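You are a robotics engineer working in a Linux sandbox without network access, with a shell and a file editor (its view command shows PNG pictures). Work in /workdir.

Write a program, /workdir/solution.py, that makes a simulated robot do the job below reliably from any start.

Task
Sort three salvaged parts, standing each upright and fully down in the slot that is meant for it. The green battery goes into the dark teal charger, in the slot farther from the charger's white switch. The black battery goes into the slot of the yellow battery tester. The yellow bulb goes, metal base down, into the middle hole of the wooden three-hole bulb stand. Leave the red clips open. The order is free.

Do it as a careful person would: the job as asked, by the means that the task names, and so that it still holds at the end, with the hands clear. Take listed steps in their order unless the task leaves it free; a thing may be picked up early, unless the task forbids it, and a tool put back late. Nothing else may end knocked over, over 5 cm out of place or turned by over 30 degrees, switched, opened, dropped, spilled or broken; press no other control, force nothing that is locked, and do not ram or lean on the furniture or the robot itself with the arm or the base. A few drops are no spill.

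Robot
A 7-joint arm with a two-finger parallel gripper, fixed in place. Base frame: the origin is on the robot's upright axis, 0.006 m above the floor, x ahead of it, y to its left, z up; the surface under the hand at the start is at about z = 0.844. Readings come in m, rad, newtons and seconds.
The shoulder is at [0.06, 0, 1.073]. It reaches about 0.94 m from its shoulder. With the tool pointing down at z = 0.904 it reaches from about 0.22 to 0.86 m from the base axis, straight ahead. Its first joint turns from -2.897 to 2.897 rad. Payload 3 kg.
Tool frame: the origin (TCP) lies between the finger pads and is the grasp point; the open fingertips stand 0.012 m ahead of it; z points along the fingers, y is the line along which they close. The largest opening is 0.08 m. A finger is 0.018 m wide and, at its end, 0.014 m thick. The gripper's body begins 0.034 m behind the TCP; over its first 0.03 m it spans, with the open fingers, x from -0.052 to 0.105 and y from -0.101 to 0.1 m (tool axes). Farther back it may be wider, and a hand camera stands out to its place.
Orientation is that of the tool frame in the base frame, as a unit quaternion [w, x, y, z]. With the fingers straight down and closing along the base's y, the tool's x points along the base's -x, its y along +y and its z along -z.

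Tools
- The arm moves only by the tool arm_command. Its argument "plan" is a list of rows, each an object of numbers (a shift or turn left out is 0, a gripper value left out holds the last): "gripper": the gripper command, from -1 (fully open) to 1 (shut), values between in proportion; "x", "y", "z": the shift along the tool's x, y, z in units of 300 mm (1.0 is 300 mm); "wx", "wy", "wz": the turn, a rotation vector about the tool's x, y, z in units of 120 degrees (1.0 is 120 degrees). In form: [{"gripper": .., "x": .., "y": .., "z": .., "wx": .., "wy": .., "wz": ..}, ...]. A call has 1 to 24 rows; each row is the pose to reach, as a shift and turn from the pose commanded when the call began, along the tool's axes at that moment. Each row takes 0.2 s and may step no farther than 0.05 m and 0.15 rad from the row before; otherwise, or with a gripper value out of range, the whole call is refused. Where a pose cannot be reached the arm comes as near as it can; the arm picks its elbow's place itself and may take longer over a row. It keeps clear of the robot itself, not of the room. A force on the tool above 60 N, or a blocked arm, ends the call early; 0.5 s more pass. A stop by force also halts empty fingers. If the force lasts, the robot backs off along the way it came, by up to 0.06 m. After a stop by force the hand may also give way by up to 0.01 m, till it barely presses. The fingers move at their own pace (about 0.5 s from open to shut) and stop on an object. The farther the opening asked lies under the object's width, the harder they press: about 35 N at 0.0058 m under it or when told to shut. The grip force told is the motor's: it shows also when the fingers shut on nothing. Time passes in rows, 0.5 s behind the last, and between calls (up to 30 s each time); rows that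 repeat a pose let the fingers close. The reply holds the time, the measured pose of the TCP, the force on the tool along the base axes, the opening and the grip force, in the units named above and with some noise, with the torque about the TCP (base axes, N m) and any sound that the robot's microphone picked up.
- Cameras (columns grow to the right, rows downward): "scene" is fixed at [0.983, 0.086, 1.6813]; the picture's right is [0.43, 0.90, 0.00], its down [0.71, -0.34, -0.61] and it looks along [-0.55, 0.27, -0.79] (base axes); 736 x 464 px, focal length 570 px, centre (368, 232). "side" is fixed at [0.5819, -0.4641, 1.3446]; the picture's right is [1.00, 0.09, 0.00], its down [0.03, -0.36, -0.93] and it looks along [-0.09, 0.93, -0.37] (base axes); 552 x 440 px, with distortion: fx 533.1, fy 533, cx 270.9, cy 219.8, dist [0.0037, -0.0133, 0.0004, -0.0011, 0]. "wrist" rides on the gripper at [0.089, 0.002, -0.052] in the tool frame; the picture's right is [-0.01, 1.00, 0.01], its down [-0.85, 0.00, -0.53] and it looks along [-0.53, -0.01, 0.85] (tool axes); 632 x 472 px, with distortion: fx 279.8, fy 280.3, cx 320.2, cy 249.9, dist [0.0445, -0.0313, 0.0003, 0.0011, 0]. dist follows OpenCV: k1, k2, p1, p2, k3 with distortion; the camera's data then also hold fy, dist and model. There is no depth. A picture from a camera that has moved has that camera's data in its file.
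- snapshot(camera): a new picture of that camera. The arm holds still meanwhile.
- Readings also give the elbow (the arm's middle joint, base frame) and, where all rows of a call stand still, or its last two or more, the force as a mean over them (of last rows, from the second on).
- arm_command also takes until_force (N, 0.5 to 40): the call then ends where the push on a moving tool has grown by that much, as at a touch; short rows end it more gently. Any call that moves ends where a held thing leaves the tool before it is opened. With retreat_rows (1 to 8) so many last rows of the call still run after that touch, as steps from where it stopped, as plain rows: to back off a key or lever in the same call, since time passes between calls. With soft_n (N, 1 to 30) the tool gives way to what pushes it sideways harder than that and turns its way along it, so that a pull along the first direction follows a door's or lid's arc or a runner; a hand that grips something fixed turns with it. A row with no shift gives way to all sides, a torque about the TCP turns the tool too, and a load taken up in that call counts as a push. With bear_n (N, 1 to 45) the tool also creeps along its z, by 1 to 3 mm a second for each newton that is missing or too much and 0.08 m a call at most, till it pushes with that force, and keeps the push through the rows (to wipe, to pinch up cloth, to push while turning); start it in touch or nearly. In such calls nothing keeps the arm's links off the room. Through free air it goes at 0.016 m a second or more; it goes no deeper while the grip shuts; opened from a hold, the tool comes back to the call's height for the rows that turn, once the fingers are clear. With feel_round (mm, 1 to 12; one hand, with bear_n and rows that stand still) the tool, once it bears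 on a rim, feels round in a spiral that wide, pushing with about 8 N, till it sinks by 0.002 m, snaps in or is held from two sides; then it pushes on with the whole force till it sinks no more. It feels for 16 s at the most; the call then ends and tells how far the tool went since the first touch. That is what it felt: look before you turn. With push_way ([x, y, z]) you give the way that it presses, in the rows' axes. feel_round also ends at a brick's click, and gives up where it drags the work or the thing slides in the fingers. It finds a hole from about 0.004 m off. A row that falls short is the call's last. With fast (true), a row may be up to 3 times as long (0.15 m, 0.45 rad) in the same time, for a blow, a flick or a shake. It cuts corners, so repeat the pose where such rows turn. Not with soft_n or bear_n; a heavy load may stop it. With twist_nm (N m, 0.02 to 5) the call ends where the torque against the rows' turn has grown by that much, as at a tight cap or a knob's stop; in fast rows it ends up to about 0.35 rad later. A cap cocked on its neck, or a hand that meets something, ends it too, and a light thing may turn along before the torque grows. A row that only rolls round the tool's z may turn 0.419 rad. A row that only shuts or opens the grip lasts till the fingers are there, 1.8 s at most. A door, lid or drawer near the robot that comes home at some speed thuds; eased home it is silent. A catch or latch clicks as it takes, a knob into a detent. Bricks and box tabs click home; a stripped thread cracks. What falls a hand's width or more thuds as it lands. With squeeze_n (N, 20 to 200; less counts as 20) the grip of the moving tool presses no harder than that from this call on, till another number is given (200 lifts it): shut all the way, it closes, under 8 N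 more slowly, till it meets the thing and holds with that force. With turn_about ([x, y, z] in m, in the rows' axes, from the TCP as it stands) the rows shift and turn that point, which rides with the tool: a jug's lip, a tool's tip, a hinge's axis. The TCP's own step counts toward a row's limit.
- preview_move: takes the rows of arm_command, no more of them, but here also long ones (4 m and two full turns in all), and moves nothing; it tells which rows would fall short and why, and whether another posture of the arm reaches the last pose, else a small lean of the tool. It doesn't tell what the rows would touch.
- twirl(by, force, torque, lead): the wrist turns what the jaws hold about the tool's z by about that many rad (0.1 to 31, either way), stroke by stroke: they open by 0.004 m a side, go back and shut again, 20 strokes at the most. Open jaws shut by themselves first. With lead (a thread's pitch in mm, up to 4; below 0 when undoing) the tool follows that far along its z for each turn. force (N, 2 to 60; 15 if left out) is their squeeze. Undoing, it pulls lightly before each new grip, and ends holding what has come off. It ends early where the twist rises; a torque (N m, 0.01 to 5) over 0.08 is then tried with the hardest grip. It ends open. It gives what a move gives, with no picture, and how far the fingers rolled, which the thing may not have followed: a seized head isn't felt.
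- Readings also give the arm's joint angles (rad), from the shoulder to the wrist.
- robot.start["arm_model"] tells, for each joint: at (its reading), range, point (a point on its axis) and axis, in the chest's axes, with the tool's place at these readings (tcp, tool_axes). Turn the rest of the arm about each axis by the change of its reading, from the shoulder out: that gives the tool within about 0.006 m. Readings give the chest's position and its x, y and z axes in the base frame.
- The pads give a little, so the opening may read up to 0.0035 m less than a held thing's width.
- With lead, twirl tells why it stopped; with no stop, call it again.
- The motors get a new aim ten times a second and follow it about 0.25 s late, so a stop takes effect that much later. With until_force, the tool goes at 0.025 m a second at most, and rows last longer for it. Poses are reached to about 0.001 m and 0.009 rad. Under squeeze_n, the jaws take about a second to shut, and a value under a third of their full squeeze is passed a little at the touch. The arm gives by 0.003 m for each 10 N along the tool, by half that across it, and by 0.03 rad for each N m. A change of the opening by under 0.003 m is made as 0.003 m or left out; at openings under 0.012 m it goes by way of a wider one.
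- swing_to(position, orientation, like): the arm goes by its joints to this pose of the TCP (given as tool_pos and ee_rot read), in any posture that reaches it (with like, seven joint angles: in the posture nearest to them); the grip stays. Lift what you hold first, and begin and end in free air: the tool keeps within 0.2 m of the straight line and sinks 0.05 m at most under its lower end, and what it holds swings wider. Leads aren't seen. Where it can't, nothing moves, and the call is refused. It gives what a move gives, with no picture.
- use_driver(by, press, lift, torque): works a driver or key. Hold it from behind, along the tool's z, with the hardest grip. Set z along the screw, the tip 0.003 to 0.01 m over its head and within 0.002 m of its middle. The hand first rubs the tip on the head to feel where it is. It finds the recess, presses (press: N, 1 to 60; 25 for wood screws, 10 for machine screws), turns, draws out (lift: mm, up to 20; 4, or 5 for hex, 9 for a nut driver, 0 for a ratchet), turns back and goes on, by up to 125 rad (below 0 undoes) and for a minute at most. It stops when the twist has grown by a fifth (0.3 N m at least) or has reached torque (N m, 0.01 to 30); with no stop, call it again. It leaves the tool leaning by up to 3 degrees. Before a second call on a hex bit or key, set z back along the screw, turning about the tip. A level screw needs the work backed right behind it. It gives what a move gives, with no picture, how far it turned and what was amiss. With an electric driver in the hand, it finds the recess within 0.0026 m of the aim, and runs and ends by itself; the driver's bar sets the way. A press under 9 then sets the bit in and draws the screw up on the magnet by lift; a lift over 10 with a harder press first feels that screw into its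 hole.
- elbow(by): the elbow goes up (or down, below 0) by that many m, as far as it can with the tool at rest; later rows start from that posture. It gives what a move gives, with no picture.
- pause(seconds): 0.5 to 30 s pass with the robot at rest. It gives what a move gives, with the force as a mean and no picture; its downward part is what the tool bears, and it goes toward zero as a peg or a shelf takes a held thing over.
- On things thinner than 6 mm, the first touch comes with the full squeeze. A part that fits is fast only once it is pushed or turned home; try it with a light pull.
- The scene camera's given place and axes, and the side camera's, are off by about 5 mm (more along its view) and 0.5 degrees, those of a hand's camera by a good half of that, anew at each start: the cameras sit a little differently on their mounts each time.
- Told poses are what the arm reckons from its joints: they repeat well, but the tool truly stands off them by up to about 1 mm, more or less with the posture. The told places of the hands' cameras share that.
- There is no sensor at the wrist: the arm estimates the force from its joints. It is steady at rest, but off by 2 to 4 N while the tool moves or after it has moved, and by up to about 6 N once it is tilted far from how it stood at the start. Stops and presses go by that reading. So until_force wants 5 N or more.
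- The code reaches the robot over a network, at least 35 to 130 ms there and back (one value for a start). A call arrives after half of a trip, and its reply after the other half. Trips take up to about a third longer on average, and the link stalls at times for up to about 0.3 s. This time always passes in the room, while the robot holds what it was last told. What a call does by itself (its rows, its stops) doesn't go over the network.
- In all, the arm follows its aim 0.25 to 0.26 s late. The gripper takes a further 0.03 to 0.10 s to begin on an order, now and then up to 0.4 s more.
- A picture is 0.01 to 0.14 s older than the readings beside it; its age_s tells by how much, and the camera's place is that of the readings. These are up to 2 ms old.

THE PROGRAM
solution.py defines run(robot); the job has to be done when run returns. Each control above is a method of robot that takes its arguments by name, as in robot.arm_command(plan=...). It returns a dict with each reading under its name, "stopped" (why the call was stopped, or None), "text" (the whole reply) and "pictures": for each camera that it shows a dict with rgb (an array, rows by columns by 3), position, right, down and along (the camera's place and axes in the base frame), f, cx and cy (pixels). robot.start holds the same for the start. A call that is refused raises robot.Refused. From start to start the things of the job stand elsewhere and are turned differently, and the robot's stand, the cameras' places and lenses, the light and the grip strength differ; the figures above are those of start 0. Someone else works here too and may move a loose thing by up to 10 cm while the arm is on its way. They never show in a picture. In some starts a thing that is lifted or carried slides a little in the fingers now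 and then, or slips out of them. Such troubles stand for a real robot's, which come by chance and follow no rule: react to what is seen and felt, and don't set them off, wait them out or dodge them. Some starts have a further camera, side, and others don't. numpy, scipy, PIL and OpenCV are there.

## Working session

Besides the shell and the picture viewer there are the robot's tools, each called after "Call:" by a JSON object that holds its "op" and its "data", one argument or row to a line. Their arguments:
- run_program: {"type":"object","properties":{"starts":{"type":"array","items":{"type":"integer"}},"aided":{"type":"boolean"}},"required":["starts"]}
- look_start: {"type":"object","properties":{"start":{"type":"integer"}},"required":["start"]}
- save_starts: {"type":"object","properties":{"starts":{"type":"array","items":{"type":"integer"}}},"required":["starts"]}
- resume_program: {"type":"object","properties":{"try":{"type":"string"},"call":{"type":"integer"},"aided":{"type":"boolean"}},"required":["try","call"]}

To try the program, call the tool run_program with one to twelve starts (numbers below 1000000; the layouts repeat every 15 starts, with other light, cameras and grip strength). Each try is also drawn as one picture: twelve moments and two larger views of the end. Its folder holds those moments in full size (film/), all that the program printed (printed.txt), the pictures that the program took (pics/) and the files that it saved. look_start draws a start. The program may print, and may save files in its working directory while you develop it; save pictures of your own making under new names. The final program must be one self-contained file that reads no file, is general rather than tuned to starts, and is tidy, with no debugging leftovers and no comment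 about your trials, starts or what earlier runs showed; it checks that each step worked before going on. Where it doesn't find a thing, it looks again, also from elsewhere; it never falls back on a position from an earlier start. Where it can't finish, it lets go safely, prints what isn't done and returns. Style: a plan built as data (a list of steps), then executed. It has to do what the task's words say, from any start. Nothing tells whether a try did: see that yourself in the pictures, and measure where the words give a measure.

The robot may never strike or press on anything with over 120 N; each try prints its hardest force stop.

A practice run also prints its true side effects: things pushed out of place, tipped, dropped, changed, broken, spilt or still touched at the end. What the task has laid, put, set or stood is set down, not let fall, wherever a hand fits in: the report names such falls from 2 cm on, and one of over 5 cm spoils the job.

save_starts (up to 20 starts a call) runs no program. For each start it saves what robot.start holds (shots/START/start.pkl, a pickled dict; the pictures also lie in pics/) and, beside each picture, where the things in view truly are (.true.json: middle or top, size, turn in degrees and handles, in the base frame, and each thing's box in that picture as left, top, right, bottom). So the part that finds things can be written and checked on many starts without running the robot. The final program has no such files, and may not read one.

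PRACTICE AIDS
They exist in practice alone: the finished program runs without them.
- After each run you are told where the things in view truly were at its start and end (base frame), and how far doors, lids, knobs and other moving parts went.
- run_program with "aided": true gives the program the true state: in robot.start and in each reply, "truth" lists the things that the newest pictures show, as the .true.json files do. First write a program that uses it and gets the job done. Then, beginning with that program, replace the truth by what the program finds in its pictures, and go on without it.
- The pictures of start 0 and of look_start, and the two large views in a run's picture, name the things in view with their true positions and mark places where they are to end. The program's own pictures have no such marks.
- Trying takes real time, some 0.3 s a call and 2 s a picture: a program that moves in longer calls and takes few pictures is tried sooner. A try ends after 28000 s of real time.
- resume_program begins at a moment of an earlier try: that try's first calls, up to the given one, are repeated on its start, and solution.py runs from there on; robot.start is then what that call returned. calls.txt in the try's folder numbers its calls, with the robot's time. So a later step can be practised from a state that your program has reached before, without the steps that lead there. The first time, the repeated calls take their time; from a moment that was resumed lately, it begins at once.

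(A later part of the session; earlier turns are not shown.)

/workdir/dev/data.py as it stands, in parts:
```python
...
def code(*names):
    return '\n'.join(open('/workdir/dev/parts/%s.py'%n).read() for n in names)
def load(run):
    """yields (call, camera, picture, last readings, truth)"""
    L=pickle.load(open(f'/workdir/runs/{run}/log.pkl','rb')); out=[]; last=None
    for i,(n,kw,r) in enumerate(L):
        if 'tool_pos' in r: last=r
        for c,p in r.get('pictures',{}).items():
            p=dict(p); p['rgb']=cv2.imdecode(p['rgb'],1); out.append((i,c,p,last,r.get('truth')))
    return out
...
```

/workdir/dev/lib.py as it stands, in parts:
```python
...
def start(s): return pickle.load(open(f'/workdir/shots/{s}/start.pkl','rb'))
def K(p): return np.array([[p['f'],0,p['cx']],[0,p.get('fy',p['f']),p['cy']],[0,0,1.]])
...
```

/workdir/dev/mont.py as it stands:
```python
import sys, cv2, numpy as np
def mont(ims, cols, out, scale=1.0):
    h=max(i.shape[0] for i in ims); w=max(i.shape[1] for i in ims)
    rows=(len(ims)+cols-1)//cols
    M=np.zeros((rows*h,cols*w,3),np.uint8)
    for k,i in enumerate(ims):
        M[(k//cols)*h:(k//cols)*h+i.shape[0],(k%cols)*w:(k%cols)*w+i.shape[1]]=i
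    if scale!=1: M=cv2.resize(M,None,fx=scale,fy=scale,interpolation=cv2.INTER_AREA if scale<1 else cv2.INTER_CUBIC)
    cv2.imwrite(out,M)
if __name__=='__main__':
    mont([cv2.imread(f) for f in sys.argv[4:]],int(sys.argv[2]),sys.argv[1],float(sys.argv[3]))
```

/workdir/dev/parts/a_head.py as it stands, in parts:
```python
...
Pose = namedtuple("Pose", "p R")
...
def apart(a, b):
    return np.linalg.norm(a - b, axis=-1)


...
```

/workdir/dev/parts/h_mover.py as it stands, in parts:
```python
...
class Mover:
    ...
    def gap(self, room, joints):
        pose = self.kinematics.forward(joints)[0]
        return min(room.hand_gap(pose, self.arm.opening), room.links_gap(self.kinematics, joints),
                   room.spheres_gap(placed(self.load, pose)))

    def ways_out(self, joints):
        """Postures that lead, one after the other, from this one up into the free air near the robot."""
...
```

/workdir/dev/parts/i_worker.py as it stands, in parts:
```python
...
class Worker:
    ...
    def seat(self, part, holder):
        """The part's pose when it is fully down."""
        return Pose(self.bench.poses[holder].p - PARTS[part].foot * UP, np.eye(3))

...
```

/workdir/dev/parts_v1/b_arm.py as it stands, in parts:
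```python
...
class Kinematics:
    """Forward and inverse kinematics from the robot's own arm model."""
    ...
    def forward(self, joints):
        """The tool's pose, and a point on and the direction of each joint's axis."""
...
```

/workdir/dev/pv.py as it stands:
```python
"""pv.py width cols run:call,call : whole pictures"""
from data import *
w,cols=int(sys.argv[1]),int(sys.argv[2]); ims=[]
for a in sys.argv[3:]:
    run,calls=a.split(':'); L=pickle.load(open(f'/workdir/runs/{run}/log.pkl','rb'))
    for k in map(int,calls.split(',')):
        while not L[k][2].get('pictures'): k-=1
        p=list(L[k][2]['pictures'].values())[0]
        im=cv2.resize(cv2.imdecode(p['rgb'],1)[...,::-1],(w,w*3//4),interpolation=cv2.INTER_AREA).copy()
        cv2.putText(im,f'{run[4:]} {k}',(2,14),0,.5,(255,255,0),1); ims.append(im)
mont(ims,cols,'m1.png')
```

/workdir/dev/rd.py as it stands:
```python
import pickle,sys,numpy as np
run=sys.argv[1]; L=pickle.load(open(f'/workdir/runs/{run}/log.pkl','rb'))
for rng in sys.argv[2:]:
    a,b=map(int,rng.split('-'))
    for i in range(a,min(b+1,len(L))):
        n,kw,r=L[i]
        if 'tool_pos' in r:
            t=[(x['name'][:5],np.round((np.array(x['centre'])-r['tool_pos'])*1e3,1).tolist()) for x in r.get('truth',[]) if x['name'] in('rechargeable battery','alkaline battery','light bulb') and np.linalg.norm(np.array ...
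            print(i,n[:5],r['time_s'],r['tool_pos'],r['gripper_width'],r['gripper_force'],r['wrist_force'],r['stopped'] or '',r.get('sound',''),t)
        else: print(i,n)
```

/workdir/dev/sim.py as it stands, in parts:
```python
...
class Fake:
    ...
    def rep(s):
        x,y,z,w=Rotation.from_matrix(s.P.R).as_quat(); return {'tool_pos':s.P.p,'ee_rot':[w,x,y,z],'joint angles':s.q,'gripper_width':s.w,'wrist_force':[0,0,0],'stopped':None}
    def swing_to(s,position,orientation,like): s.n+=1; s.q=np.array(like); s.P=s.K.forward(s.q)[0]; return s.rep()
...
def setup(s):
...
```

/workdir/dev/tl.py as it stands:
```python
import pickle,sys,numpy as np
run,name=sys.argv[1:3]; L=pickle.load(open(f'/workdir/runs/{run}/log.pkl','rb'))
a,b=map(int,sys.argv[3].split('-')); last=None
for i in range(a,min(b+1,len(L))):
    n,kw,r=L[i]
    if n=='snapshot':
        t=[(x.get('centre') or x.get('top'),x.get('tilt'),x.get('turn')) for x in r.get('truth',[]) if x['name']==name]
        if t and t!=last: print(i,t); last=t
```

```bash
cd /workdir; for s in 55 57 58; do echo == $s; sed -n '/TROUBLE/,$p' runs/016_start$s/notes.txt | grep -B1 "TROUBLE\|turn up\|lay open\|REFUS" | grep -v "^--\|STEP" | cut -c1-190 | head -36; done; grep -h colour runs/016*/notes.txt | cut -c1-70 | awk '{print $3,$(NF-1),$NF}' | tr '\n' ';'
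```

```text
== 55
[43] TROUBLE it slipped out of the fingers
[65] travel 1 [-0.33 -0.61 -0.01  2.54 -0.    0.92  0.  ] off 0.01
[67] lay open LowGrip(along=-0.017, aside=0, yaw=0, skew=0, pitch=0, opening=0.023) 0.13 [ 0.448 -0.084  0.857]
[100] travel 1 [-0.34 -0.61 -0.01  2.54 -0.    0.92  0.  ] off 0.01
[102] turn up [ 0.397 -0.394  0.892] [0.4, 0.43, 0.02, 0.0, 0.44, 0.0, 0.44, 0.4] [-1.249  0.595  0.018  1.933  1.007  1.609  0.537]
[107] measure black battery 1 [ 0.45  -0.086  0.857] moved [ 2.3 -2.  -0. ] support 0.84 [-0.287  0.958  0.005] ERR [ 1.5 -1.4  1. ]
[108] TROUBLE it has been moved
[131] travel 1 [-0.33 -0.61 -0.01  2.54 -0.    0.92 -0.  ] off 0.01
[133] turn up [ 0.398 -0.395  0.892] [0.38, 0.39, 0.04, 0.0, 0.0, 0.4, 0.05, 0.36] [-1.233  0.657  0.016  1.823  0.918  1.701  0.537]
[202] TROUBLE it slipped out of the fingers
[226] travel 1 [-0.34 -0.61 -0.    2.54 -0.    0.92  0.  ] off 0.01
[228] turn up [0.44  0.046 0.892] [0.33, 0.27, 0.0, 0.1, 0.39, 0.0, 0.4, 0.03] [ 0.621  0.31  -0.014  2.427 -1.006  1.508 -0.354]
== 57
[47] TROUBLE it slipped out of the fingers
[72] travel 1 [-0.15 -0.61 -0.01  2.53 -0.    0.93  0.  ] off 0.01
[74] turn up [0.377 0.158 0.897] [0.43, 0.42, 0.44, 0.42, 0.0, 0.44, 0.0, 0.11] [ 0.995  0.242 -0.013  2.516 -0.985  1.499 -0.332]
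[140] TROUBLE it slipped out of the fingers
[142] look charger 1.3 0.41
[143] TROUBLE there is no free way for the arm
[143] look charger 1.3 0.41
[144] TROUBLE there is no free way for the arm
[144] look charger 1.3 0.41
[145] TROUBLE there is no free way for the arm
[145] look charger 1.3 0.41
[146] TROUBLE there is no free way for the arm
[146] look charger 1.3 0.41
[147] TROUBLE there is no free way for the arm
[148] TROUBLE there is no free way for the arm
[149] TROUBLE there is no free way for the arm
[150] TROUBLE there is no free way for the arm
[151] TROUBLE there is no free way for the arm
[152] TROUBLE there is no free way for the arm
[153] TROUBLE there is no free way for the arm
== 58
[43] TROUBLE it slipped out of the fingers
[65] travel 1 [-0.1  -0.61 -0.    2.53 -0.    0.92  0.  ] off 0.01
[67] lay open LowGrip(along=-0.017, aside=0, yaw=0, skew=0, pitch=0, opening=0.023) 0.13 [ 0.712 -0.001  0.858]
[99] travel 1 [-0.1  -0.61 -0.    2.54 -0.    0.92  0.  ] off 0.01
[101] turn up [ 0.493 -0.041  0.893] [0.0, 0.02, 0.0, 0.05, 0.0, 0.05, 0.0, 0.21] [ 0.376  0.268 -0.017  2.508 -1.381  1.359 -0.373]
[106] measure black battery 1 [ 0.714 -0.004  0.858] moved [ 1.4 -2.1  0.8] support 0.29 [-0.111  0.994  0.015] ERR [ 12.9 -58.2   0.6]
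[107] TROUBLE it has been moved
[130] travel 1 [-0.09 -0.61 -0.    2.53 -0.    0.92  0.  ] off 0.01
[132] lay open LowGrip(along=-0.002, aside=0, yaw=0, skew=0, pitch=0, opening=0.023) 0.13 [ 0.751 -0.075  0.858]
[165] travel 1 [-0.1  -0.61 -0.    2.54 -0.    0.92  0.  ] off 0.01
[167] turn up [ 0.831 -0.085  0.893] [0.0, 0.0, 0.06, 0.0, 0.09, 0.0, 0.1, 0.04] [ 0.536  0.922 -0.656  1.589 -1.503  0.616 -0.704]
[177] in hand [0.1 0.2 7.3] [ 0.  -0.5] support 0.71 ERR [-0.4 -0.3 -0.5]
[179] REFUSED it found no way there; nothing moved [0.007, 0.421, -0.042, 1.515, -0.258, 1.169, 1.468] [ 0.63  0.75 -0.64  1.74 -1.53  0.7  -0.73]
[179] REFUSED it found no way there; nothing moved [0.007, 0.421, -0.042, 1.515, -0.258, 1.169, 1.468] [ 0.68  0.39 -0.65  1.91 -1.56  0.8  -0.92]
[182] TROUBLE a move ended early (the arm was blocked (hand on something outside); the commanded pose is now the measured one)
[208] travel 1 [-0.09 -0.61 -0.01  2.53 -0.    0.92 -0.  ] off 0.01
[210] turn up [ 0.47  -0.026  0.893] [0.0, 0.0, 0.04, 0.0, 0.06, 0.01, 0.0, 0.29] [ 0.432  0.274 -0.016  2.491 -1.227  1.414 -0.368]
[279] TROUBLE it slipped out of the fingers
[303] travel 1 [-0.09 -0.61 -0.    2.54  0.    0.92  0.  ] off 0.01
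[305] lay open LowGrip(along=-0.033, aside=0, yaw=3.141592653589793, skew=0, pitch=0, opening=0.023) 0.17 [ 0.713 -0.002  0.858]
[310] measure green battery 1 [0.602 0.198 0.864] moved [-0.4  0.1 -2.1] support 0.45 [ 0.998  0.052 -0.034] ERR [12.6 -1.6  3.3]
[311] TROUBLE it has been moved
[335] travel 1 [-0.09 -0.61 -0.01  2.54 -0.    0.91  0.  ] off 0.01
[337] lay open LowGrip(along=-0.033, aside=0, yaw=3.141592653589793, skew=0, pitch=0, opening=0.023) 0.22 [ 0.712 -0.001  0.858]
[342] measure green battery 1 [0.602 0.201 0.856] moved [ 0.8  1.3 -1.1] support 0.46 [ 0.985  0.155 -0.074] ERR [12.8  1.  -3.3]
[343] TROUBLE it has been moved
[367] travel 1 [-0.09 -0.61 -0.01  2.54 -0.    0.92  0.  ] off 0.01
[369] turn up [0.406 0.165 0.893] [0.29, 0.29, 0.26, 0.26, 0.0, 0.19, 0.0, 0.04] [ 0.942  0.344 -0.014  2.384 -0.968  1.551 -0.351]
black 1.05 0.02;black 1.05 0.02;black 1.34 -0.03;black 1.21 -0.04;black 1.21 -0.04;black -1.22 0.04;black 1.23 -0.04;black 1.23 -0.04;black 0.92 -0.12;black 0.92 -0.14;green 0.67 0.26;green 0.67 0.26;green 0.5 0.45;green 0.72 0.29;green 0.72 0.28;black 1.25 0.01;black -0.18 0.01;black 0.91 -0.03;black -1.04 0.03;black 0.48 -0.03;green 0.81 0.56;green 0.81 0.56;black 1.05 -0.15;black 1.05 -0.15;green 0.75 0.33;green 0.75 0.33;green -0.11 -0.37;black 0.87 0.02;black 0.88 0.02;green 0.59 0.4;green 0.6 0.4;black 1.02 -0.01;green 0.62 0.39;green 0.62 0.39;black 1.17 -0.02;black 1.17 -0.02;black 0.77 0.09;black -1.16 0.01;black 1.13 -0.05;black 1.18 -0.03;black 1.13 -0.1;black 1.21 -0.02;black 1.21 -0.02;black 0.89 -0.13;green 0.78 0.31;green 0.78 0.31;green 0.38 -0.25;green -0.41 0.28;green 0.32 -0.3;green -0.22 0.23;green 0.51 0.46;green 0.57 0.21;green 0.57 0.21;
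```

```bash
cd /workdir; python3 dev/rd.py 016_start57 130-143 | cut -c1-200; sed -n '/^\[13[0-9]\]/p;/^\[14[0-3]\]/p' runs/016_start57/notes.txt | cut -c1-170; sed -n '/^\[\(8[0-9]\|9[0-2]\|10[0-6]\)\]/p' runs/016_start58/notes.txt | grep -v "travel\|look" | cut -c1-190; python3 dev/tl.py 016_start58 "alkaline battery" 60-130; cd dev; python3 pv.py 420 3 016_start58:86,89,104,106,183 016_start57:140
```

```text
130 swing 252.9 [0.5729, 0.1821, 0.9626] 0.0363 0.1 [1.6, 1.9, -1.5]   [('recha', [20.1, -0.1, -78.6])]
131 snapshot
132 arm_c 256.4 [0.5918, 0.1827, 0.8952] 0.0363 0.2 [0.5, 1.6, 2.2]   [('recha', [1.2, -0.7, -11.2])]
133 snapshot
134 arm_c 257.8 [0.5918, 0.1828, 0.8954] 0.0135 31.8 [0.6, 1.9, 2.2]   [('recha', [1.2, 0.2, -11.4])]
135 arm_c 258.8 [0.5917, 0.1829, 0.9032] 0.0135 31.7 [0.0, 2.7, -0.8]   [('recha', [1.3, 0.1, -11.2])]
136 arm_c 260.4 [0.5918, 0.1824, 0.9032] 0.0135 31.3 [1.0, 2.4, -2.5]   [('recha', [4.2, 3.6, -9.2])]
137 arm_c 261.6 [0.5917, 0.1825, 0.9032] 0.0306 0.1 [0.9, 2.2, -2.0]   [('recha', [-7.7, 1.5, -37.2])]
138 arm_c 262.8 [0.5719, 0.1694, 0.9359] 0.0306 0.0 [2.0, 1.2, -0.8]   [('recha', [12.1, 14.6, -69.9])]
139 arm_c 264.0 [0.572, 0.1693, 0.9356] 0.0 22.0 [1.8, 1.1, -0.6]   [('recha', [12.0, 14.7, -69.6])]
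140 snapshot
141 arm_c 265.3 [0.5514, 0.1552, 0.9674] 0.0 21.3 [2.8, 2.8, -0.5]   [('recha', [32.6, 28.8, -101.4])]
142 arm_c 266.5 [0.5514, 0.1551, 0.9673] 0.036 0.2 [3.1, 2.5, -0.5]   [('recha', [32.6, 28.9, -101.3])]
143 snapshot
[130] travel 1 [ 0.37  0.05 -0.02  2.4  -0.22  0.44 -2.61] off 0.02
[131] measure green battery 1 [0.593 0.182 0.9  ] moved [-0.5  0.1 -0.8] support 0.79  ERR [ 0.4  0.4 -0.5]
[133] measure green battery 1 [0.594 0.182 0.901] moved [-0.3  0.  -0.1] support 0.85  ERR [0.5 0.3 0.2]
[134] STEP lift ('green battery', 'charger')
[140] TROUBLE it slipped out of the fingers
[140] STEP clear_hand ('green battery', 'charger')
[142] STEP find_holder ('green battery', 'charger')
[142] look charger 0.9 0.5
[142] look charger 1.3 0.41
[143] TROUBLE there is no free way for the arm
[143] STEP clear_hand ('green battery', 'charger')
[143] STEP find_holder ('green battery', 'charger')
[143] look charger 0.9 0.5
[143] look charger 1.3 0.41
[80] in hand [18. -0.  5.] [ 0.  -0.4] support 0.91 ERR [-0.2 -0.1  0.7]
[88] candidates black battery 2 [(1.29, array([ 0.713, -0.003,  0.858])), (0.9, array([0.723, 0.004, 0.864])), (0.23, array([ 0.717, -0.035,  0.859]))]
[88] measure black battery 2 [ 0.713 -0.001  0.857] moved [-0.2 -0.4 -0.7] support 0.83 [-0.093  0.996  0.005] ERR [ 0.2 -0.1 -0. ]
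[88] measure black battery 2 [ 0.713 -0.001  0.857] moved [-0.5  1.2 -1.2] support 0.84 [-0.095  0.995  0.001] ERR [ 0.2 -0.1 -0. ]
[88] measure black battery 2 [ 0.718 -0.001  0.858] moved [-4.8 -5.6 -6.7] support 0.59 [0.068 0.997 0.025] ERR [ 3.  -0.1  0.1]
[88] measure black battery 2 [ 0.716 -0.037  0.857] moved [-0.5 -1.6 -1.6] support 0.73 [ 0.093 -0.996  0.002] ERR [ 0.5 -2.3 -0. ]
[88] colour black battery [3.912 0.071 0.079] 1.17 -0.02
[88] colour black battery [3.914 0.07  0.08 ] 1.17 -0.02
[88] colour black battery [3.912 0.086 0.107] 0.77 0.09
[88] colour black battery [3.938 0.072 0.076] -1.16 0.01
[92] candidates tray 2 [(1.01, array([0.553, 0.137, 0.871]))]
[92] measure tray 2 [0.554 0.137 0.87 ] moved [ 0.1 -1.4  0. ] support 0.93  ERR [-0.1 -1.1  9.9]
[92] measure tray 2 [0.554 0.137 0.87 ] moved [ 1.4  0.3 -0.7] support 0.92  ERR [-0.1 -1.1  9.9]
[101] turn up [ 0.493 -0.041  0.893] [0.0, 0.02, 0.0, 0.05, 0.0, 0.05, 0.0, 0.21] [ 0.376  0.268 -0.017  2.508 -1.381  1.359 -0.373]
[104] measure black battery 1 [ 0.713 -0.001  0.857] moved [0.6 0.3 0.2] support 0.76 [-0.102  0.995  0.002] ERR [0.9 0.1 0.1]
[106] measure black battery 1 [ 0.714 -0.004  0.858] moved [ 1.4 -2.1  0.8] support 0.29 [-0.111  0.994  0.015] ERR [ 12.9 -58.2   0.6]
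60 [([0.557, 0.097, 0.861], 90, None)]
80 [([0.714, -0.017, 0.94], 90, None)]
86 [([0.714, -0.018, 0.857], 90, None)]
106 [([0.703, 0.038, 0.857], 90, None)]
```

View /workdir/dev/m1.png

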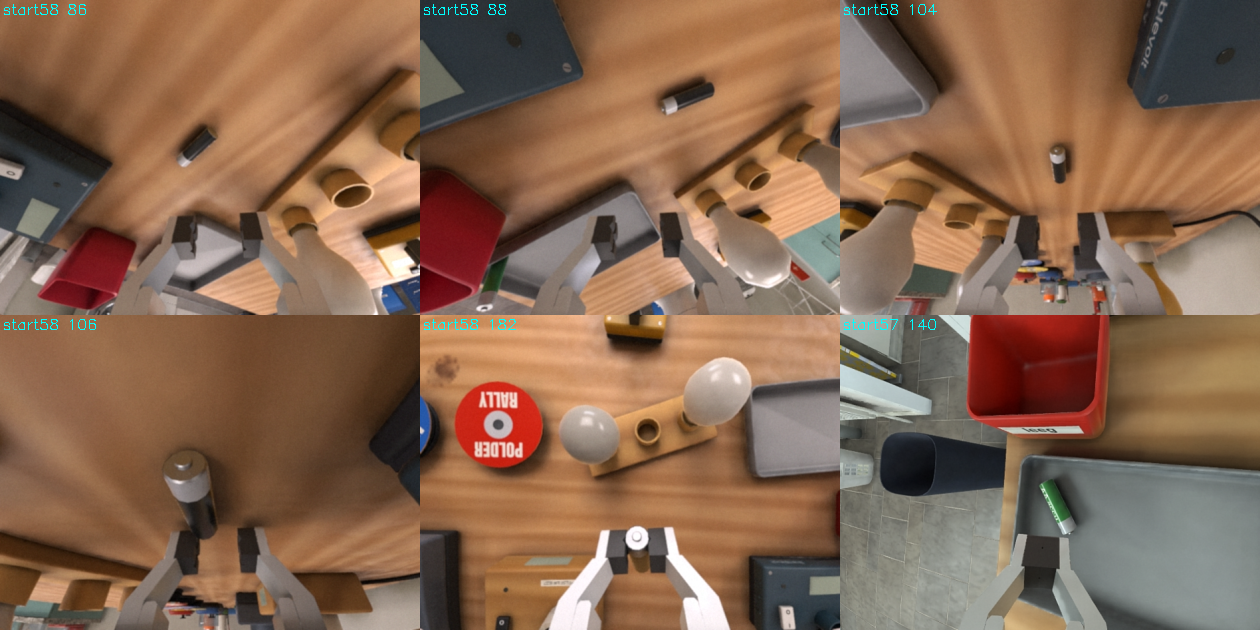

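```bash
cd /workdir; python3 dev/rd.py 016_start58 102-108 176-184 | cut -c1-220; python3 - <<'E'
import pickle
L=pickle.load(open('/workdir/runs/016_start58/log.pkl','rb'))
print(L[105][1]); print(L[105][2]['text']); print(L[103][2]['joint angles'])
for i in (179,180,181): print(L[i][1], L[i][2]['joint angles'])
L=pickle.load(open('/workdir/runs/016_start57/log.pkl','rb'))
for i in (130,132,136,138,141): print(L[i][2]['joint angles'])
print(L[0][2]['arm_model']['range'])
E
```

```text
102 arm_c 189.9 [0.4778, -0.0411, 1.1503] 0.0236 0.0 [0.7, -0.5, -1.3]   []
103 swing 193.1 [0.7107, 0.0182, 0.935] 0.0236 0.1 [0.1, -2.4, 0.5]   [('alkal', [3.3, -36.2, -78.0])]
104 snapshot
105 arm_c 196.6 [0.7124, -0.0001, 0.8675] 0.0236 0.0 [-1.2, 0.3, 0.5]   [('alkal', [-9.4, 38.1, -10.5])]
106 snapshot
107 snapshot
108 arm_c 198.1 [0.7124, -0.0001, 0.867] 0.0315 0.0 [-1.5, -0.4, 0.6]   [('alkal', [-9.4, 38.1, -10.0])]
176 arm_c 298.6 [0.7503, -0.074, 0.8996] 0.0122 56.3 [-1.9, -2.3, -2.8]   [('alkal', [3.7, -18.0, -6.6])]
177 snapshot
178 arm_c 301.1 [0.7483, -0.0613, 0.948] 0.0122 56.1 [-0.5, -2.0, -3.1]   [('alkal', [3.7, -17.7, -6.0])]
179 swing 303.2 [0.7483, -0.0618, 1.0699] 0.0122 56.2 [0.0, -0.5, -1.4]   [('alkal', [3.7, -18.2, -5.9])]
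180 swing 305.5 [0.5922, -0.0477, 1.1266] 0.0122 56.0 [1.0, -0.9, -0.5]   [('alkal', [0.8, -16.3, -10.6])]
181 swing 309.0 [0.6912, -0.1124, 1.0228] 0.0122 55.8 [-0.5, -1.7, -0.8] the arm was blocked (hand on something outside); the commanded pose is now the measured one  [('alkal', [6.8, 2.4, -17.8])]
182 snapshot
183 swing 313.4 [0.748, -0.0613, 0.9456] 0.0122 55.8 [1.6, -1.1, -1.9]   [('alkal', [3.0, -17.7, -6.6])]
184 snapshot
{'plan': [{'x': 2.0370352729662756e-18, 'y': 1.229594362876627e-17, 'z': 0.029166666666666688, 'wx': 0.0, 'wy': 0.0, 'wz': 0.0}, {'x': 4.074070545932551e-18, 'y': 2.459188725753254e-17, 'z': 0.058333333333333376, 'wx': 0.0, 'wy': 0.0, 'wz': 0.0}, {'x': 6.111105818898827e-18, 'y': 3.688783088629881e-17, 'z': 0.08750000000000006, 'wx': 0.0, 'wy': 0.0, 'wz': 0.0}, {'x': 8.148141091865102e-18, 'y': 4.918377451506508e-17, 'z': 0.11666666666666675, 'wx': 0.0, 'wy': 0.0, 'wz': 0.0}, {'x': 1.0185176364831377e-17, 'y': 6.147971814383135e-17, 'z': 0.14583333333333343, 'wx': 0.0, 'wy': 0.0, 'wz': 0.0}, {'x': 1.2222211637797654e-17, 'y': 7.377566177259763e-17, 'z': 0.17500000000000013, 'wx': 0.0, 'wy': 0.0, 'wz': 0.0}, {'x': 1.425924691076393e-17, 'y': 8.607160540136389e-17, 'z': 0.20416666666666683, 'wx': 0.0, 'wy': 0.0, 'wz': 0.0}, {'x': 1.6296282183730205e-17, 'y': 9.836754903013016e-17, 'z': 0.2333333333333335, 'wx': 0.0, 'wy': 0.0, 'wz': 0.0}], 'until_force': 10}
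time_s: 196.6
tool_pos: [0.7124, -0.0001, 0.8675]
ee_rot: [0.095, 0.666, 0.734, -0.088]
wrist_force: [-1.2, 0.3, 0.5]
moment: [-0.29, -0.05, -0.07]
gripper_width: 0.0236
gripper_force: 0.0
joint angles: [0.099, 0.572, -0.059, 1.813, -0.33, 0.775, 1.763]
elbow: [0.3001, 0.0189, 1.2941]
joints allow a turn about the tool's z of: [1.047, -5.76]
chest position: [0.0, 0.0001, 1.0731]
chest axes: [[1.0, 0.0, 0.0], [0.0, 1.0, 0.0], [0.0, 0.0, 1.0]]
[0.115, 0.461, -0.035, 1.799, -0.314, 0.904, 1.754]
{'position': [0.748022683499062, -0.06188431986275439, 1.0706220777050601], 'orientation': [0.09695219403903889, 0.639794345022215, 0.75763033786425, -0.08520410375277737], 'like': [0.0057400741017677205, 0.42095930883633775, -0.04125682116030179, 1.5122721033010593, -0.25828137492869774, 1.1736069627198347, 1.4673655012878708]} [0.007, 0.421, -0.042, 1.515, -0.258, 1.169, 1.468]
{'position': [0.5921720620621587, -0.04725865048724648, 1.127014972101532], 'orientation': [0.01605188815494483, 0.7019865841354622, 0.7118863850490146, 0.013226766888882517], 'like': [-0.08893585447617117, -0.1, 0.0, 2.05, 0.0, 1.15, 1.468]} [-0.045, -0.099, -0.042, 2.051, -0.005, 1.15, 1.471]
{'position': [0.7963447294961296, -0.0421884949461345, 0.9402626057726525], 'orientation': [0.2633945325156833, 0.714634757839289, -0.34295669826760755, 0.5498192305132722], 'like': [0.625606476523358, 0.7514853351318052, -0.6449558286396428, 1.7404282573342957, -1.5315710794475539, 0.7009928160012503, -0.7281521675290051]} [-0.024, 0.838, -0.188, 0.911, -0.035, 1.981, -0.382]
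[0.367, 0.052, -0.023, 2.4, -0.215, 0.435, -2.611]
[0.36, 0.244, -0.038, 2.353, -0.274, 0.293, -2.564]
[-0.452, 0.372, 0.754, 2.527, 0.052, -0.271, -2.951]
[-0.78, 0.269, 1.038, 2.611, -0.07, -0.211, -2.841]
[-1.37, 0.236, 1.574, 2.683, -0.223, -0.136, -2.721]
[[-2.86234, 2.86234], [-1.72788, 1.72788], [-2.86234, 2.86234], [0.10472, 3.03687], [-2.86234, 2.86234], [-0.57596, 3.12414], [-3.64774, 2.07694]]
```

```bash
cd /workdir/dev; cat > sw.py <<'E'
from data import *
import glob
exec(code('a_head','b_arm'))
rows=[]
for run in sorted(glob.glob('../runs/01*')):
    L=pickle.load(open(run+'/log.pkl','rb')); K=Kinematics(L[0][2]); last=L[0][2]
    for i,(n,kw,r) in enumerate(L):
        if n=='swing_to':
            a,b,l=map(np.array,(last['joint angles'],r['joint angles'],kw['like']))
            rows.append((run[8:],i,a,b,l,r['time_s']-last['time_s'],L[i-1][0],r['text']))
        if 'tool_pos' in r: last=r
pickle.dump(rows,open('/tmp/sw.pkl','wb'))
off=np.array([np.abs(r[3]-r[4]).max() for r in rows]); print(len(rows),np.percentile(off,[50,90,99,100]))
for r,o in zip(rows,off):
    if o>.12: print(r[0],r[1],r[2],r[3],r[4])
import matplotlib; matplotlib.use('Agg')
E
python3 sw.py 2>&1 | cut -c1-200 | head -30; grep -h REFUSED ../runs/01*/notes.txt | cut -c1-200 | sed 's/REFUSED it found no way there; nothing moved//' | head -40; python3 - <<'E'
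import pickle,numpy as np
rows=pickle.load(open('/tmp/sw.pkl','rb'))
print(rows[5][7])
R=[r for r in rows if r[6]=='swing_to']
d=np.array([np.abs(r[3]-r[2]).max() for r in R]); t=np.array([r[5] for r in R])
for lo in np.arange(0,5,.4):
    m=(d>=lo)&(d<lo+.4)
    if m.any(): print(round(lo,1),m.sum(),np.percentile(t[m],[0,50,90,100]).round(1))
E
```

```text
1629 [0.02 0.06 0.18 1.5 ]
010_start0 97 [ 0.24 -0.4   0.01  2.54  0.35  0.89 -2.9 ] [ 0.75  0.01  0.14  2.48 -1.02  1.01 -0.8 ] [ 0.9   0.01 -0.01  2.48 -1.01  1.01 -0.8 ]
010_start0 125 [ 0.35  0.06  0.06  2.12  0.35  0.86 -2.89] [ 0.67  0.04  0.25  2.15 -1.01  1.06 -1.44] [ 0.94  0.04 -0.02  2.15 -1.01  1.05 -1.45]
010_start5 28 [-0.66 -0.11 -0.07  2.51  0.44  0.64 -2.99] [-0.51  0.04  0.12  2.27 -0.37  0.95 -2.6 ] [-0.39  0.04 -0.01  2.28 -0.36  0.94 -2.61]
010_start5 99 [-1.24 -0.01  0.01  2.18  0.36  0.86 -2.89] [-0.96 -0.03  0.27  2.21 -0.99  1.07 -1.45] [-0.68 -0.03 -0.01  2.21 -0.99  1.07 -1.45]
010_start9 102 [ 0.22  0.04  0.04  2.1   0.35  0.89 -2.88] [ 0.52  0.02  0.27  2.14 -1.    1.08 -1.47] [ 0.8   0.02 -0.02  2.14 -0.99  1.08 -1.47]
011_start47 114 [ 0.54 -0.02  0.11  2.18  0.35  0.88 -2.92] [ 1.05 -0.05  0.15  2.24 -0.99  1.07 -1.45] [ 1.22 -0.05 -0.01  2.24 -1.    1.07 -1.44]
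011_start47 115 [ 1.05 -0.05  0.15  2.24 -0.99  1.07 -1.45] [ 1.03  0.06  0.16  2.28 -1.09  0.99 -1.3 ] [ 1.21  0.05 -0.01  2.28 -1.08  0.98 -1.3 ]
011_start52 58 [-0.04  0.1  -0.01  2.25 -0.41  0.96 -1.93] [-0.2  -0.08 -0.16  2.51 -0.1   0.55 -2.85] [-0.35 -0.08 -0.    2.52 -0.07  0.54 -2.87]
011_start53 98 [-0.59 -0.44  0.01  2.29  0.    1.29 -0.  ] [-0.64 -0.05 -0.12  2.44  0.19  0.26 -2.81] [-0.77 -0.05  0.    2.44  0.2   0.26 -2.81]
012_start55 63 [ 0.14 -0.11 -0.04  2.49  0.44  0.66 -3.  ] [ 0.28  0.04  0.15  2.26 -0.36  0.96 -2.62] [ 0.44  0.04 -0.01  2.26 -0.35  0.96 -2.62]
012_start55 97 [-0.18 -0.14 -0.01  2.52  0.44  0.66 -3.  ] [-0.04  0.02  0.2   2.29 -0.36  0.96 -2.6 ] [ 0.16  0.02 -0.01  2.29 -0.35  0.96 -2.62]
012_start55 111 [-0.16 -0.14 -0.02  2.53  0.44  0.65 -3.  ] [-0.03  0.02  0.19  2.29 -0.36  0.96 -2.61] [ 0.16  0.02 -0.01  2.29 -0.35  0.96 -2.62]
012_start55 125 [-0.17 -0.14 -0.02  2.52  0.44  0.66 -3.  ] [-0.04  0.02  0.2   2.29 -0.36  0.96 -2.61] [ 0.16  0.02 -0.01  2.29 -0.35  0.96 -2.62]
012_start55 139 [-0.17 -0.14 -0.01  2.52  0.43  0.66 -2.99] [-0.04  0.02  0.2   2.29 -0.36  0.95 -2.61] [ 0.16  0.02 -0.01  2.29 -0.35  0.96 -2.62]
012_start55 153 [-0.17 -0.14 -0.01  2.53  0.44  0.65 -2.99] [-0.04  0.02  0.2   2.29 -0.36  0.95 -2.62] [ 0.16  0.02 -0.01  2.29 -0.35  0.96 -2.62]
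012_start55 167 [-0.18 -0.14 -0.01  2.52  0.44  0.66 -3.  ] [-0.05  0.02  0.21  2.29 -0.35  0.96 -2.61] [ 0.16  0.02 -0.01  2.29 -0.35  0.96 -2.62]
012_start55 170 [-0.05  0.02  0.21  2.29 -0.35  0.96 -2.62] [-0.15 -0.04  0.12  2.51 -0.47  0.44 -2.11] [-0.03 -0.04 -0.01  2.52 -0.47  0.43 -2.11]
012_start56 46 [-0.3  -0.31  0.    2.54  0.38  0.81 -2.94] [ 0.21 -0.03  0.11  2.22 -0.89  1.17 -1.08] [ 0.34 -0.03 -0.01  2.22 -0.89  1.18 -1.08]
012_start56 196 [ 0.29 -0.06 -0.06  2.46  0.45  0.64 -3.  ] [ 0.3  -0.05  0.21  2.54 -0.57  0.47 -0.86] [ 0.51 -0.05 -0.01  2.54 -0.59  0.48 -0.84]
013_start56 46 [-0.29 -0.31 -0.01  2.54  0.36  0.81 -2.93] [ 0.2  -0.03  0.12  2.22 -0.89  1.18 -1.08] [ 0.34 -0.03 -0.01  2.22 -0.89  1.18 -1.08]
013_start56 47 [ 0.2  -0.03  0.12  2.22 -0.89  1.18 -1.08] [ 0.2   0.09  0.12  2.27 -0.97  1.07 -0.93] [ 0.33  0.09 -0.01  2.27 -0.96  1.06 -0.93]
014_start55 30 [ 0.14 -0.1  -0.05  2.49  0.44  0.66 -3.  ] [ 0.29  0.05  0.15  2.25 -0.36  0.96 -2.61] [ 0.44  0.05 -0.01  2.25 -0.35  0.96 -2.62]
014_start55 53 [ 0.16 -0.1  -0.04  2.48  0.44  0.66 -2.99] [ 0.3   0.05  0.16  2.25 -0.36  0.97 -2.62] [ 0.47  0.05 -0.01  2.25 -0.35  0.96 -2.63]
014_start55 57 [ 0.14 -0.06 -0.01  2.51  0.48  0.6  -3.03] [ 0.2   0.01  0.18  2.45 -0.44  0.5  -0.47] [ 0.38  0.01 -0.01  2.45 -0.43  0.49 -0.47]
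014_start57 27 [ 0.15 -0.25 -0.05  2.66  0.44  0.64 -3.03] [ 0.42  0.02  0.14  2.34 -0.42  0.95 -1.91] [ 0.56  0.02 -0.01  2.34 -0.42  0.95 -1.91]
015_start55 30 [ 0.13 -0.11 -0.03  2.5   0.44  0.66 -2.99] [ 0.27  0.05  0.16  2.25 -0.36  0.97 -2.62] [ 0.44  0.04 -0.01  2.26 -0.35  0.96 -2.62]
015_start55 53 [ 0.16 -0.12 -0.02  2.5   0.44  0.66 -2.99] [ 0.3   0.04  0.18  2.26 -0.36  0.97 -2.61] [ 0.49  0.04 -0.01  2.26 -0.35  0.96 -2.62]
015_start55 124 [-0.18 -0.13 -0.02  2.52  0.45  0.66 -3.  ] [-0.04  0.02  0.2   2.29 -0.36  0.95 -2.61] [ 0.16  0.02 -0.01  2.29 -0.35  0.95 -2.61]
015_start55 208 [-0.08 -0.05 -0.01  2.5   0.48  0.6  -3.03] [ 0.1   0.1   0.14  2.26 -0.39  0.92 -2.59] [ 0.25  0.09 -0.01  2.27 -0.37  0.9  -2.6 ]
[114]  [0.504, 0.822, -0.03, 1.098, 0.194, 0.7, 1.248] [ 0.55  0.7  -0.    1.04 -0.05  1.94 -1.68]
[179]  [0.007, 0.421, -0.042, 1.515, -0.258, 1.169, 1.468] [ 0.63  0.75 -0.64  1.74 -1.53  0.7  -0.73]
[179]  [0.007, 0.421, -0.042, 1.515, -0.258, 1.169, 1.468] [ 0.68  0.39 -0.65  1.91 -1.56  0.8  -0.92]
time_s: 26.4
tool_pos: [0.4586, 0.1609, 1.003]
ee_rot: [0.001, 0.827, -0.562, 0.0]
wrist_force: [-1.8, 0.4, -0.9]
moment: [-0.11, -0.07, -0.04]
gripper_width: 0.08
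gripper_force: 0.1
joint angles: [0.401, -0.262, -0.017, 2.548, -0.009, 0.855, -1.557]
elbow: [0.059, -0.0021, 1.3999]
chest position: [0.0001, 0.0001, 1.0731]
chest axes: [[1.0, 0.0, 0.0], [0.0, 1.0, 0.0], [0.0, 0.0, 1.0]]
0.0 144 [0.8 1.1 1.3 1.9]
0.4 30 [1.3 1.7 1.9 2.3]
0.8 42 [2.  2.2 2.4 2.8]
1.2 34 [2.4 2.8 2.8 3. ]
1.6 36 [3.  3.2 3.5 4. ]
2.0 7 [3.5 3.7 4.  4.2]
2.8 1 [4.5 4.5 4.5 4.5]
3.2 2 [5.4 5.4 5.4 5.4]
4.0 1 [6.2 6.2 6.2 6.2]
4.4 2 [6.7 6.8 6.8 6.8]
```

```bash
cd /workdir/dev; cat > sw2.py <<'E'
from data import *
exec(code('a_head','b_arm'))
L=pickle.load(open('../runs/016_start58/log.pkl','rb')); K=Kinematics(L[0][2])
def dev(a,b):
    P=np.array([K.forward(q)[0].p for q in np.linspace(a,b,21)]); d=P[-1]-P[0]; t=np.clip((P-P[0])@d/(d@d+1e-9),0,1)
    return np.array([apart(P,P[0]+t[:,None]*d).max(),min(P[0,2],P[-1,2])-P[:,2].min()])
for a,b in [([0.504, 0.822, -0.03, 1.098, 0.194, 0.7, 1.248],[ 0.55,0.7,-0.,1.04,-0.05,1.94,-1.68]),([0.007, 0.421, -0.042, 1.515, -0.258, 1.169, 1.468],[ 0.63,0.75,-0.64,1.74,-1.53,0.7,-0.73]),([0.007, 0.421, -0.042, 1.515, -0.258, 1.169, 1.468],[ 0.68,0.39,-0.65,1.91,-1.56,0.8,-0.92]),(L[180][2]['joint angles'],L[181][1]['like'])]:
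    print(dev(a,b)*1e3, K.forward(np.array(b))[0].R[:,2])
print(K.forward(np.array(L[181][2]['joint angles']))[0], L[181][2]['text'])
rows=pickle.load(open('/tmp/sw.pkl','rb'))
D=np.array([dev(r[2],r[3]) for r in rows]); print(np.percentile(D,[50,90,99,100],axis=0)*1e3)
for r,d in zip(rows,D):
    ex=r[5]-1.05-1.25*np.abs(r[3]-r[2]).max()
    if d[0]>.15 or d[1]>.04: print(r[0],r[1],(d*1e3).round(),'extra %.1f'%ex,r[6])
E
python3 sw2.py 2>&1 | cut -c1-200 | head -60
```

```text
[32.26 20.63] [-0.41 -0.31 -0.86]
[37.68  0.  ] [ 0.61 -0.75 -0.26]
[23.55  7.38] [ 0.6  -0.76 -0.25]
[64.12  0.  ] [ 0.61 -0.75 -0.26]
Pose(p=array([ 0.69, -0.11,  1.02]), R=array([[-0.81, -0.17, -0.56],
       [-0.16,  0.98, -0.06],
       [ 0.57,  0.04, -0.82]])) time_s: 309.0
tool_pos: [0.6912, -0.1124, 1.0228]
ee_rot: [-0.296, -0.087, 0.951, -0.005]
wrist_force: [-0.5, -1.7, -0.8]
moment: [-0.03, 0.02, -0.35]
gripper_width: 0.0122
gripper_force: 55.8
joint angles: [-0.024, 0.838, -0.188, 0.911, -0.035, 1.981, -0.382]
elbow: [0.349, -0.023, 1.2239]
the wrist leant on something, up to 56 N
chest position: [-0.0004, -0.0, 1.0731]
chest axes: [[1.0, 0.0001, 0.0005], [-0.0001, 1.0, 0.0001], [-0.0005, -0.0001, 1.0]]
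stops so far: 1
stopped: the arm was blocked (hand on something outside); the commanded pose is now the measured one
[[  6.51   0.  ]
 [ 31.34   3.12]
 [ 88.4   17.64]
 [147.45  26.67]]
```

```bash
cd /workdir/dev; sed -n 178,190p ../runs/016_start58/calls.txt | cut -c1-150; cat > mk.py <<'E'
from data import *
exec(code('a_head','b_arm'))
L=pickle.load(open('../runs/016_start58/log.pkl','rb')); K=Kinematics(L[0][2])
a=np.array(L[180][2]['joint angles']); b=np.array(L[181][1]['like'])
def kw(q):
    P=K.forward(q)[0]; x,y,z,w=Rotation.from_matrix(P.R).as_quat().tolist(); return dict(position=P.p.tolist(),orientation=[w,x,y,z],like=q.tolist())
seq=[kw(a+(b-a)*f) for f in (.25,.5,.75,1,.5,0,.5,1,0)]
open('../solution.py','w').write('''
import numpy as np
def run(robot):
    t=robot.start["time_s"]; q=np.array(robot.start["joint angles"])
    for kw in %r:
        try: r=robot.swing_to(**kw)
        except robot.Refused as e: print("refused",np.round(kw["like"],2)); continue
        n=np.array(r["joint angles"]); print("extra %%.1f"%%(r["time_s"]-t-1.05-1.25*abs(n-q).max()),np.round(n-kw["like"],2),r["stopped"]); t=r["time_s"]; q=n
        if r["stopped"]: break
'''%seq)
E
python3 mk.py
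```

```text
178 301.1 s arm_command
179 303.2 s swing_to
180 305.5 s swing_to
181 309.0 s swing_to
182 309.1 s snapshot
183 313.4 s swing_to
184 313.4 s snapshot
185 315.6 s arm_command
186 318.4 s arm_command
187 319.5 s arm_command
188 321.1 s arm_command
189 327.8 s swing_to
190 327.8 s snapshot
```

Call:
{"op": "resume_program", "data": {
  "try": "016_start58",
  "call": 180
}}

```text
start 58: the program ran to its end; ended at 327 s after 9 calls; force stops 0; side effects: cell black is still touched; picture: runs/017_start58/film.png
truly, at the start (base frame, m): rechargeable battery middle [0.588, 0.22, 0.88], turned -169.0 degrees; left charger slot top [0.812, 0.19, 0.884], turned -84.0 degrees; alkaline battery middle [0.538, 0.107, 0.88], turned 135.0 degrees; battery tester slot top [0.428, -0.143, 0.878], turned -90.0 degrees; light bulb middle [0.851, -0.193, 0.943], turned -84.0 degrees; middle bulb stand hole top [0.588, -0.109, 0.862], turned -66.0 degrees; battery tester clip middle [0.45, -0.143, 0.946], turned to 100.0 degrees (shut 0.0, open 100.0); battery tester button middle [0.352, -0.143, 0.881], slid to -0.0 (shut 0.0, open 0.003); battery tester middle [0.392, -0.143, 0.889], turned -90.0 degrees; light bulb middle [0.561, -0.048, 0.915], turned -66.0 degrees; light bulb middle [0.615, -0.169, 0.915], turned -66.0 degrees; bulb stand middle [0.588, -0.109, 0.867], turned -66.0 degrees; game disc middle [0.602, -0.318, 0.873], turned -84.0 degrees; disc rest middle [0.602, -0.318, 0.861], turned -84.0 degrees; battery tray middle [0.554, 0.139, 0.86], turned -78.0 degrees
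truly, at the end (base frame, m): rechargeable battery middle [0.588, 0.219, 0.88], turned -169.0 degrees; left charger slot top [0.812, 0.19, 0.884], turned -84.0 degrees; alkaline battery middle [0.72, -0.102, 0.969], turned 55.0 degrees; battery tester slot top [0.428, -0.143, 0.878], turned -90.0 degrees; light bulb middle [0.851, -0.193, 0.943], turned -84.0 degrees; middle bulb stand hole top [0.588, -0.109, 0.862], turned -66.0 degrees; light bulb middle [0.615, -0.169, 0.915], turned -66.0 degrees; light bulb middle [0.561, -0.048, 0.915], turned -66.0 degrees; bulb stand middle [0.588, -0.109, 0.867], turned -66.0 degrees; bulb tester middle [0.844, -0.224, 0.883], turned -84.0 degrees; bulb tester switch middle [0.863, -0.267, 0.897], turned to -12.0 degrees (shut -12.0, open 12.0); battery charger switch middle [0.814, 0.095, 0.891], turned to -12.0 degrees (shut -12.0, open 12.0); game disc middle [0.602, -0.318, 0.873], turned -84.0 degrees; battery tester clip middle [0.45, -0.143, 0.946], turned to 100.0 degrees (shut 0.0, open 100.0); disc rest middle [0.602, -0.318, 0.861], turned -84.0 degrees; bulb tester cord middle [0.978, -0.16, 0.886]
truly, parts that move: battery tester clip turns from 0 (shut) to 100 (open) degrees: 100 at the start, 100 to 100 on the way, 100 at the end; battery tester button slides from 0 (shut) to 3 (open) mm: -0 at the start, -0 to -0 on the way, -0 at the end; left charger clip turns from 0 (shut) to 100 (open) degrees: 100 at the start, 100 to 100 on the way, 100 at the end; right charger clip turns from 0 (shut) to 100 (open) degrees: 100 at the start, 100 to 100 on the way, 100 at the end; battery charger switch turns from -12 (shut) to 12 (open) degrees: -12 at the start, -12 to -12 on the way, -12 at the end; top left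 bench drawer slides from 0 (shut) to 560 (open) mm: 0 at the start, 0 to 0 on the way, 0 at the end; blue cabinet drawer in the fifth row and first col slides from 0 (shut) to 95 (open) mm: 0 at the start, 0 to 0 on the way, 0 at the end; blue cabinet drawer in the fifth row and second co slides from 0 (shut) to 95 (open) mm: 0 at the start, 0 to 0 on the way, 0 at the end
extra 0.5 [-0.02 -0.    0.02  0.   -0.   -0.    0.01] None
extra -0.1 [-0.01 -0.    0.01 -0.   -0.    0.01  0.  ] None
extra -0.0 [-0.01 -0.    0.01 -0.   -0.01  0.01  0.  ] None
extra -0.1 [-0.   -0.    0.01  0.   -0.01  0.01  0.01] None
extra 0.7 [ 0.04  0.   -0.04  0.    0.02 -0.01 -0.01] None
extra -0.0 [ 0.11 -0.   -0.1   0.   -0.01  0.    0.  ] None
extra 0.1 [-0. -0.  0. -0.  0.  0.  0.] None
extra 0.7 [-0.02 -0.01  0.03  0.   -0.01  0.02  0.  ] None
extra 1.4 [ 0.28  0.88 -0.24 -0.82 -0.53  0.48 -2.44] the arm was blocked; the commanded pose is now the measured one
```

```bash
cd /workdir/dev; cat > t12.py <<'E'
from sim import *
L=pickle.load(open('../runs/016_start57/log.pkl','rb'))
R,W,B=setup(12); K=R.K
print(B.table,B.poses['charger'].p)
q=np.array(L[141][2]['joint angles']); R.q=q; R.P=K.forward(q)[0]; R.w=.036; W.arm.reply=R.rep(); W.arm.aim=R.P
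B.poses['green battery']=Pose(np.array([.572,.169,B.table+.045]),np.eye(3)); B.poses['black battery']=W.seat('black battery','tester')
room=B.room(raised=.05); M=W.mover
print(R.P.p,M.gap(room,q))
for w in M.ways_out(q): print(w,np.array([M.gap(room,x) for x in np.linspace(q,w,12)])*1e3)
E
python3 t12.py
```

```text
0.855 [0.825 0.159 0.889]
[0.5517 0.1547 0.9673] 0.036884946439391664
[-1.5809  0.9344  1.8641  2.5017 -1.2868  0.6332 -1.9679] [ 36.8849  38.9678  43.5519  50.1708  58.4106  67.9352  78.5013  89.9619 102.26   115.4118 129.4828 144.5591]
[ 0.305 -0.1    0.     2.05   0.     1.15  -2.721] [ 36.8849  24.1307  17.9239  18.5869  26.0777  40.0164  58.8227  79.4192 103.0796 131.9134 164.5294 199.0504]
```

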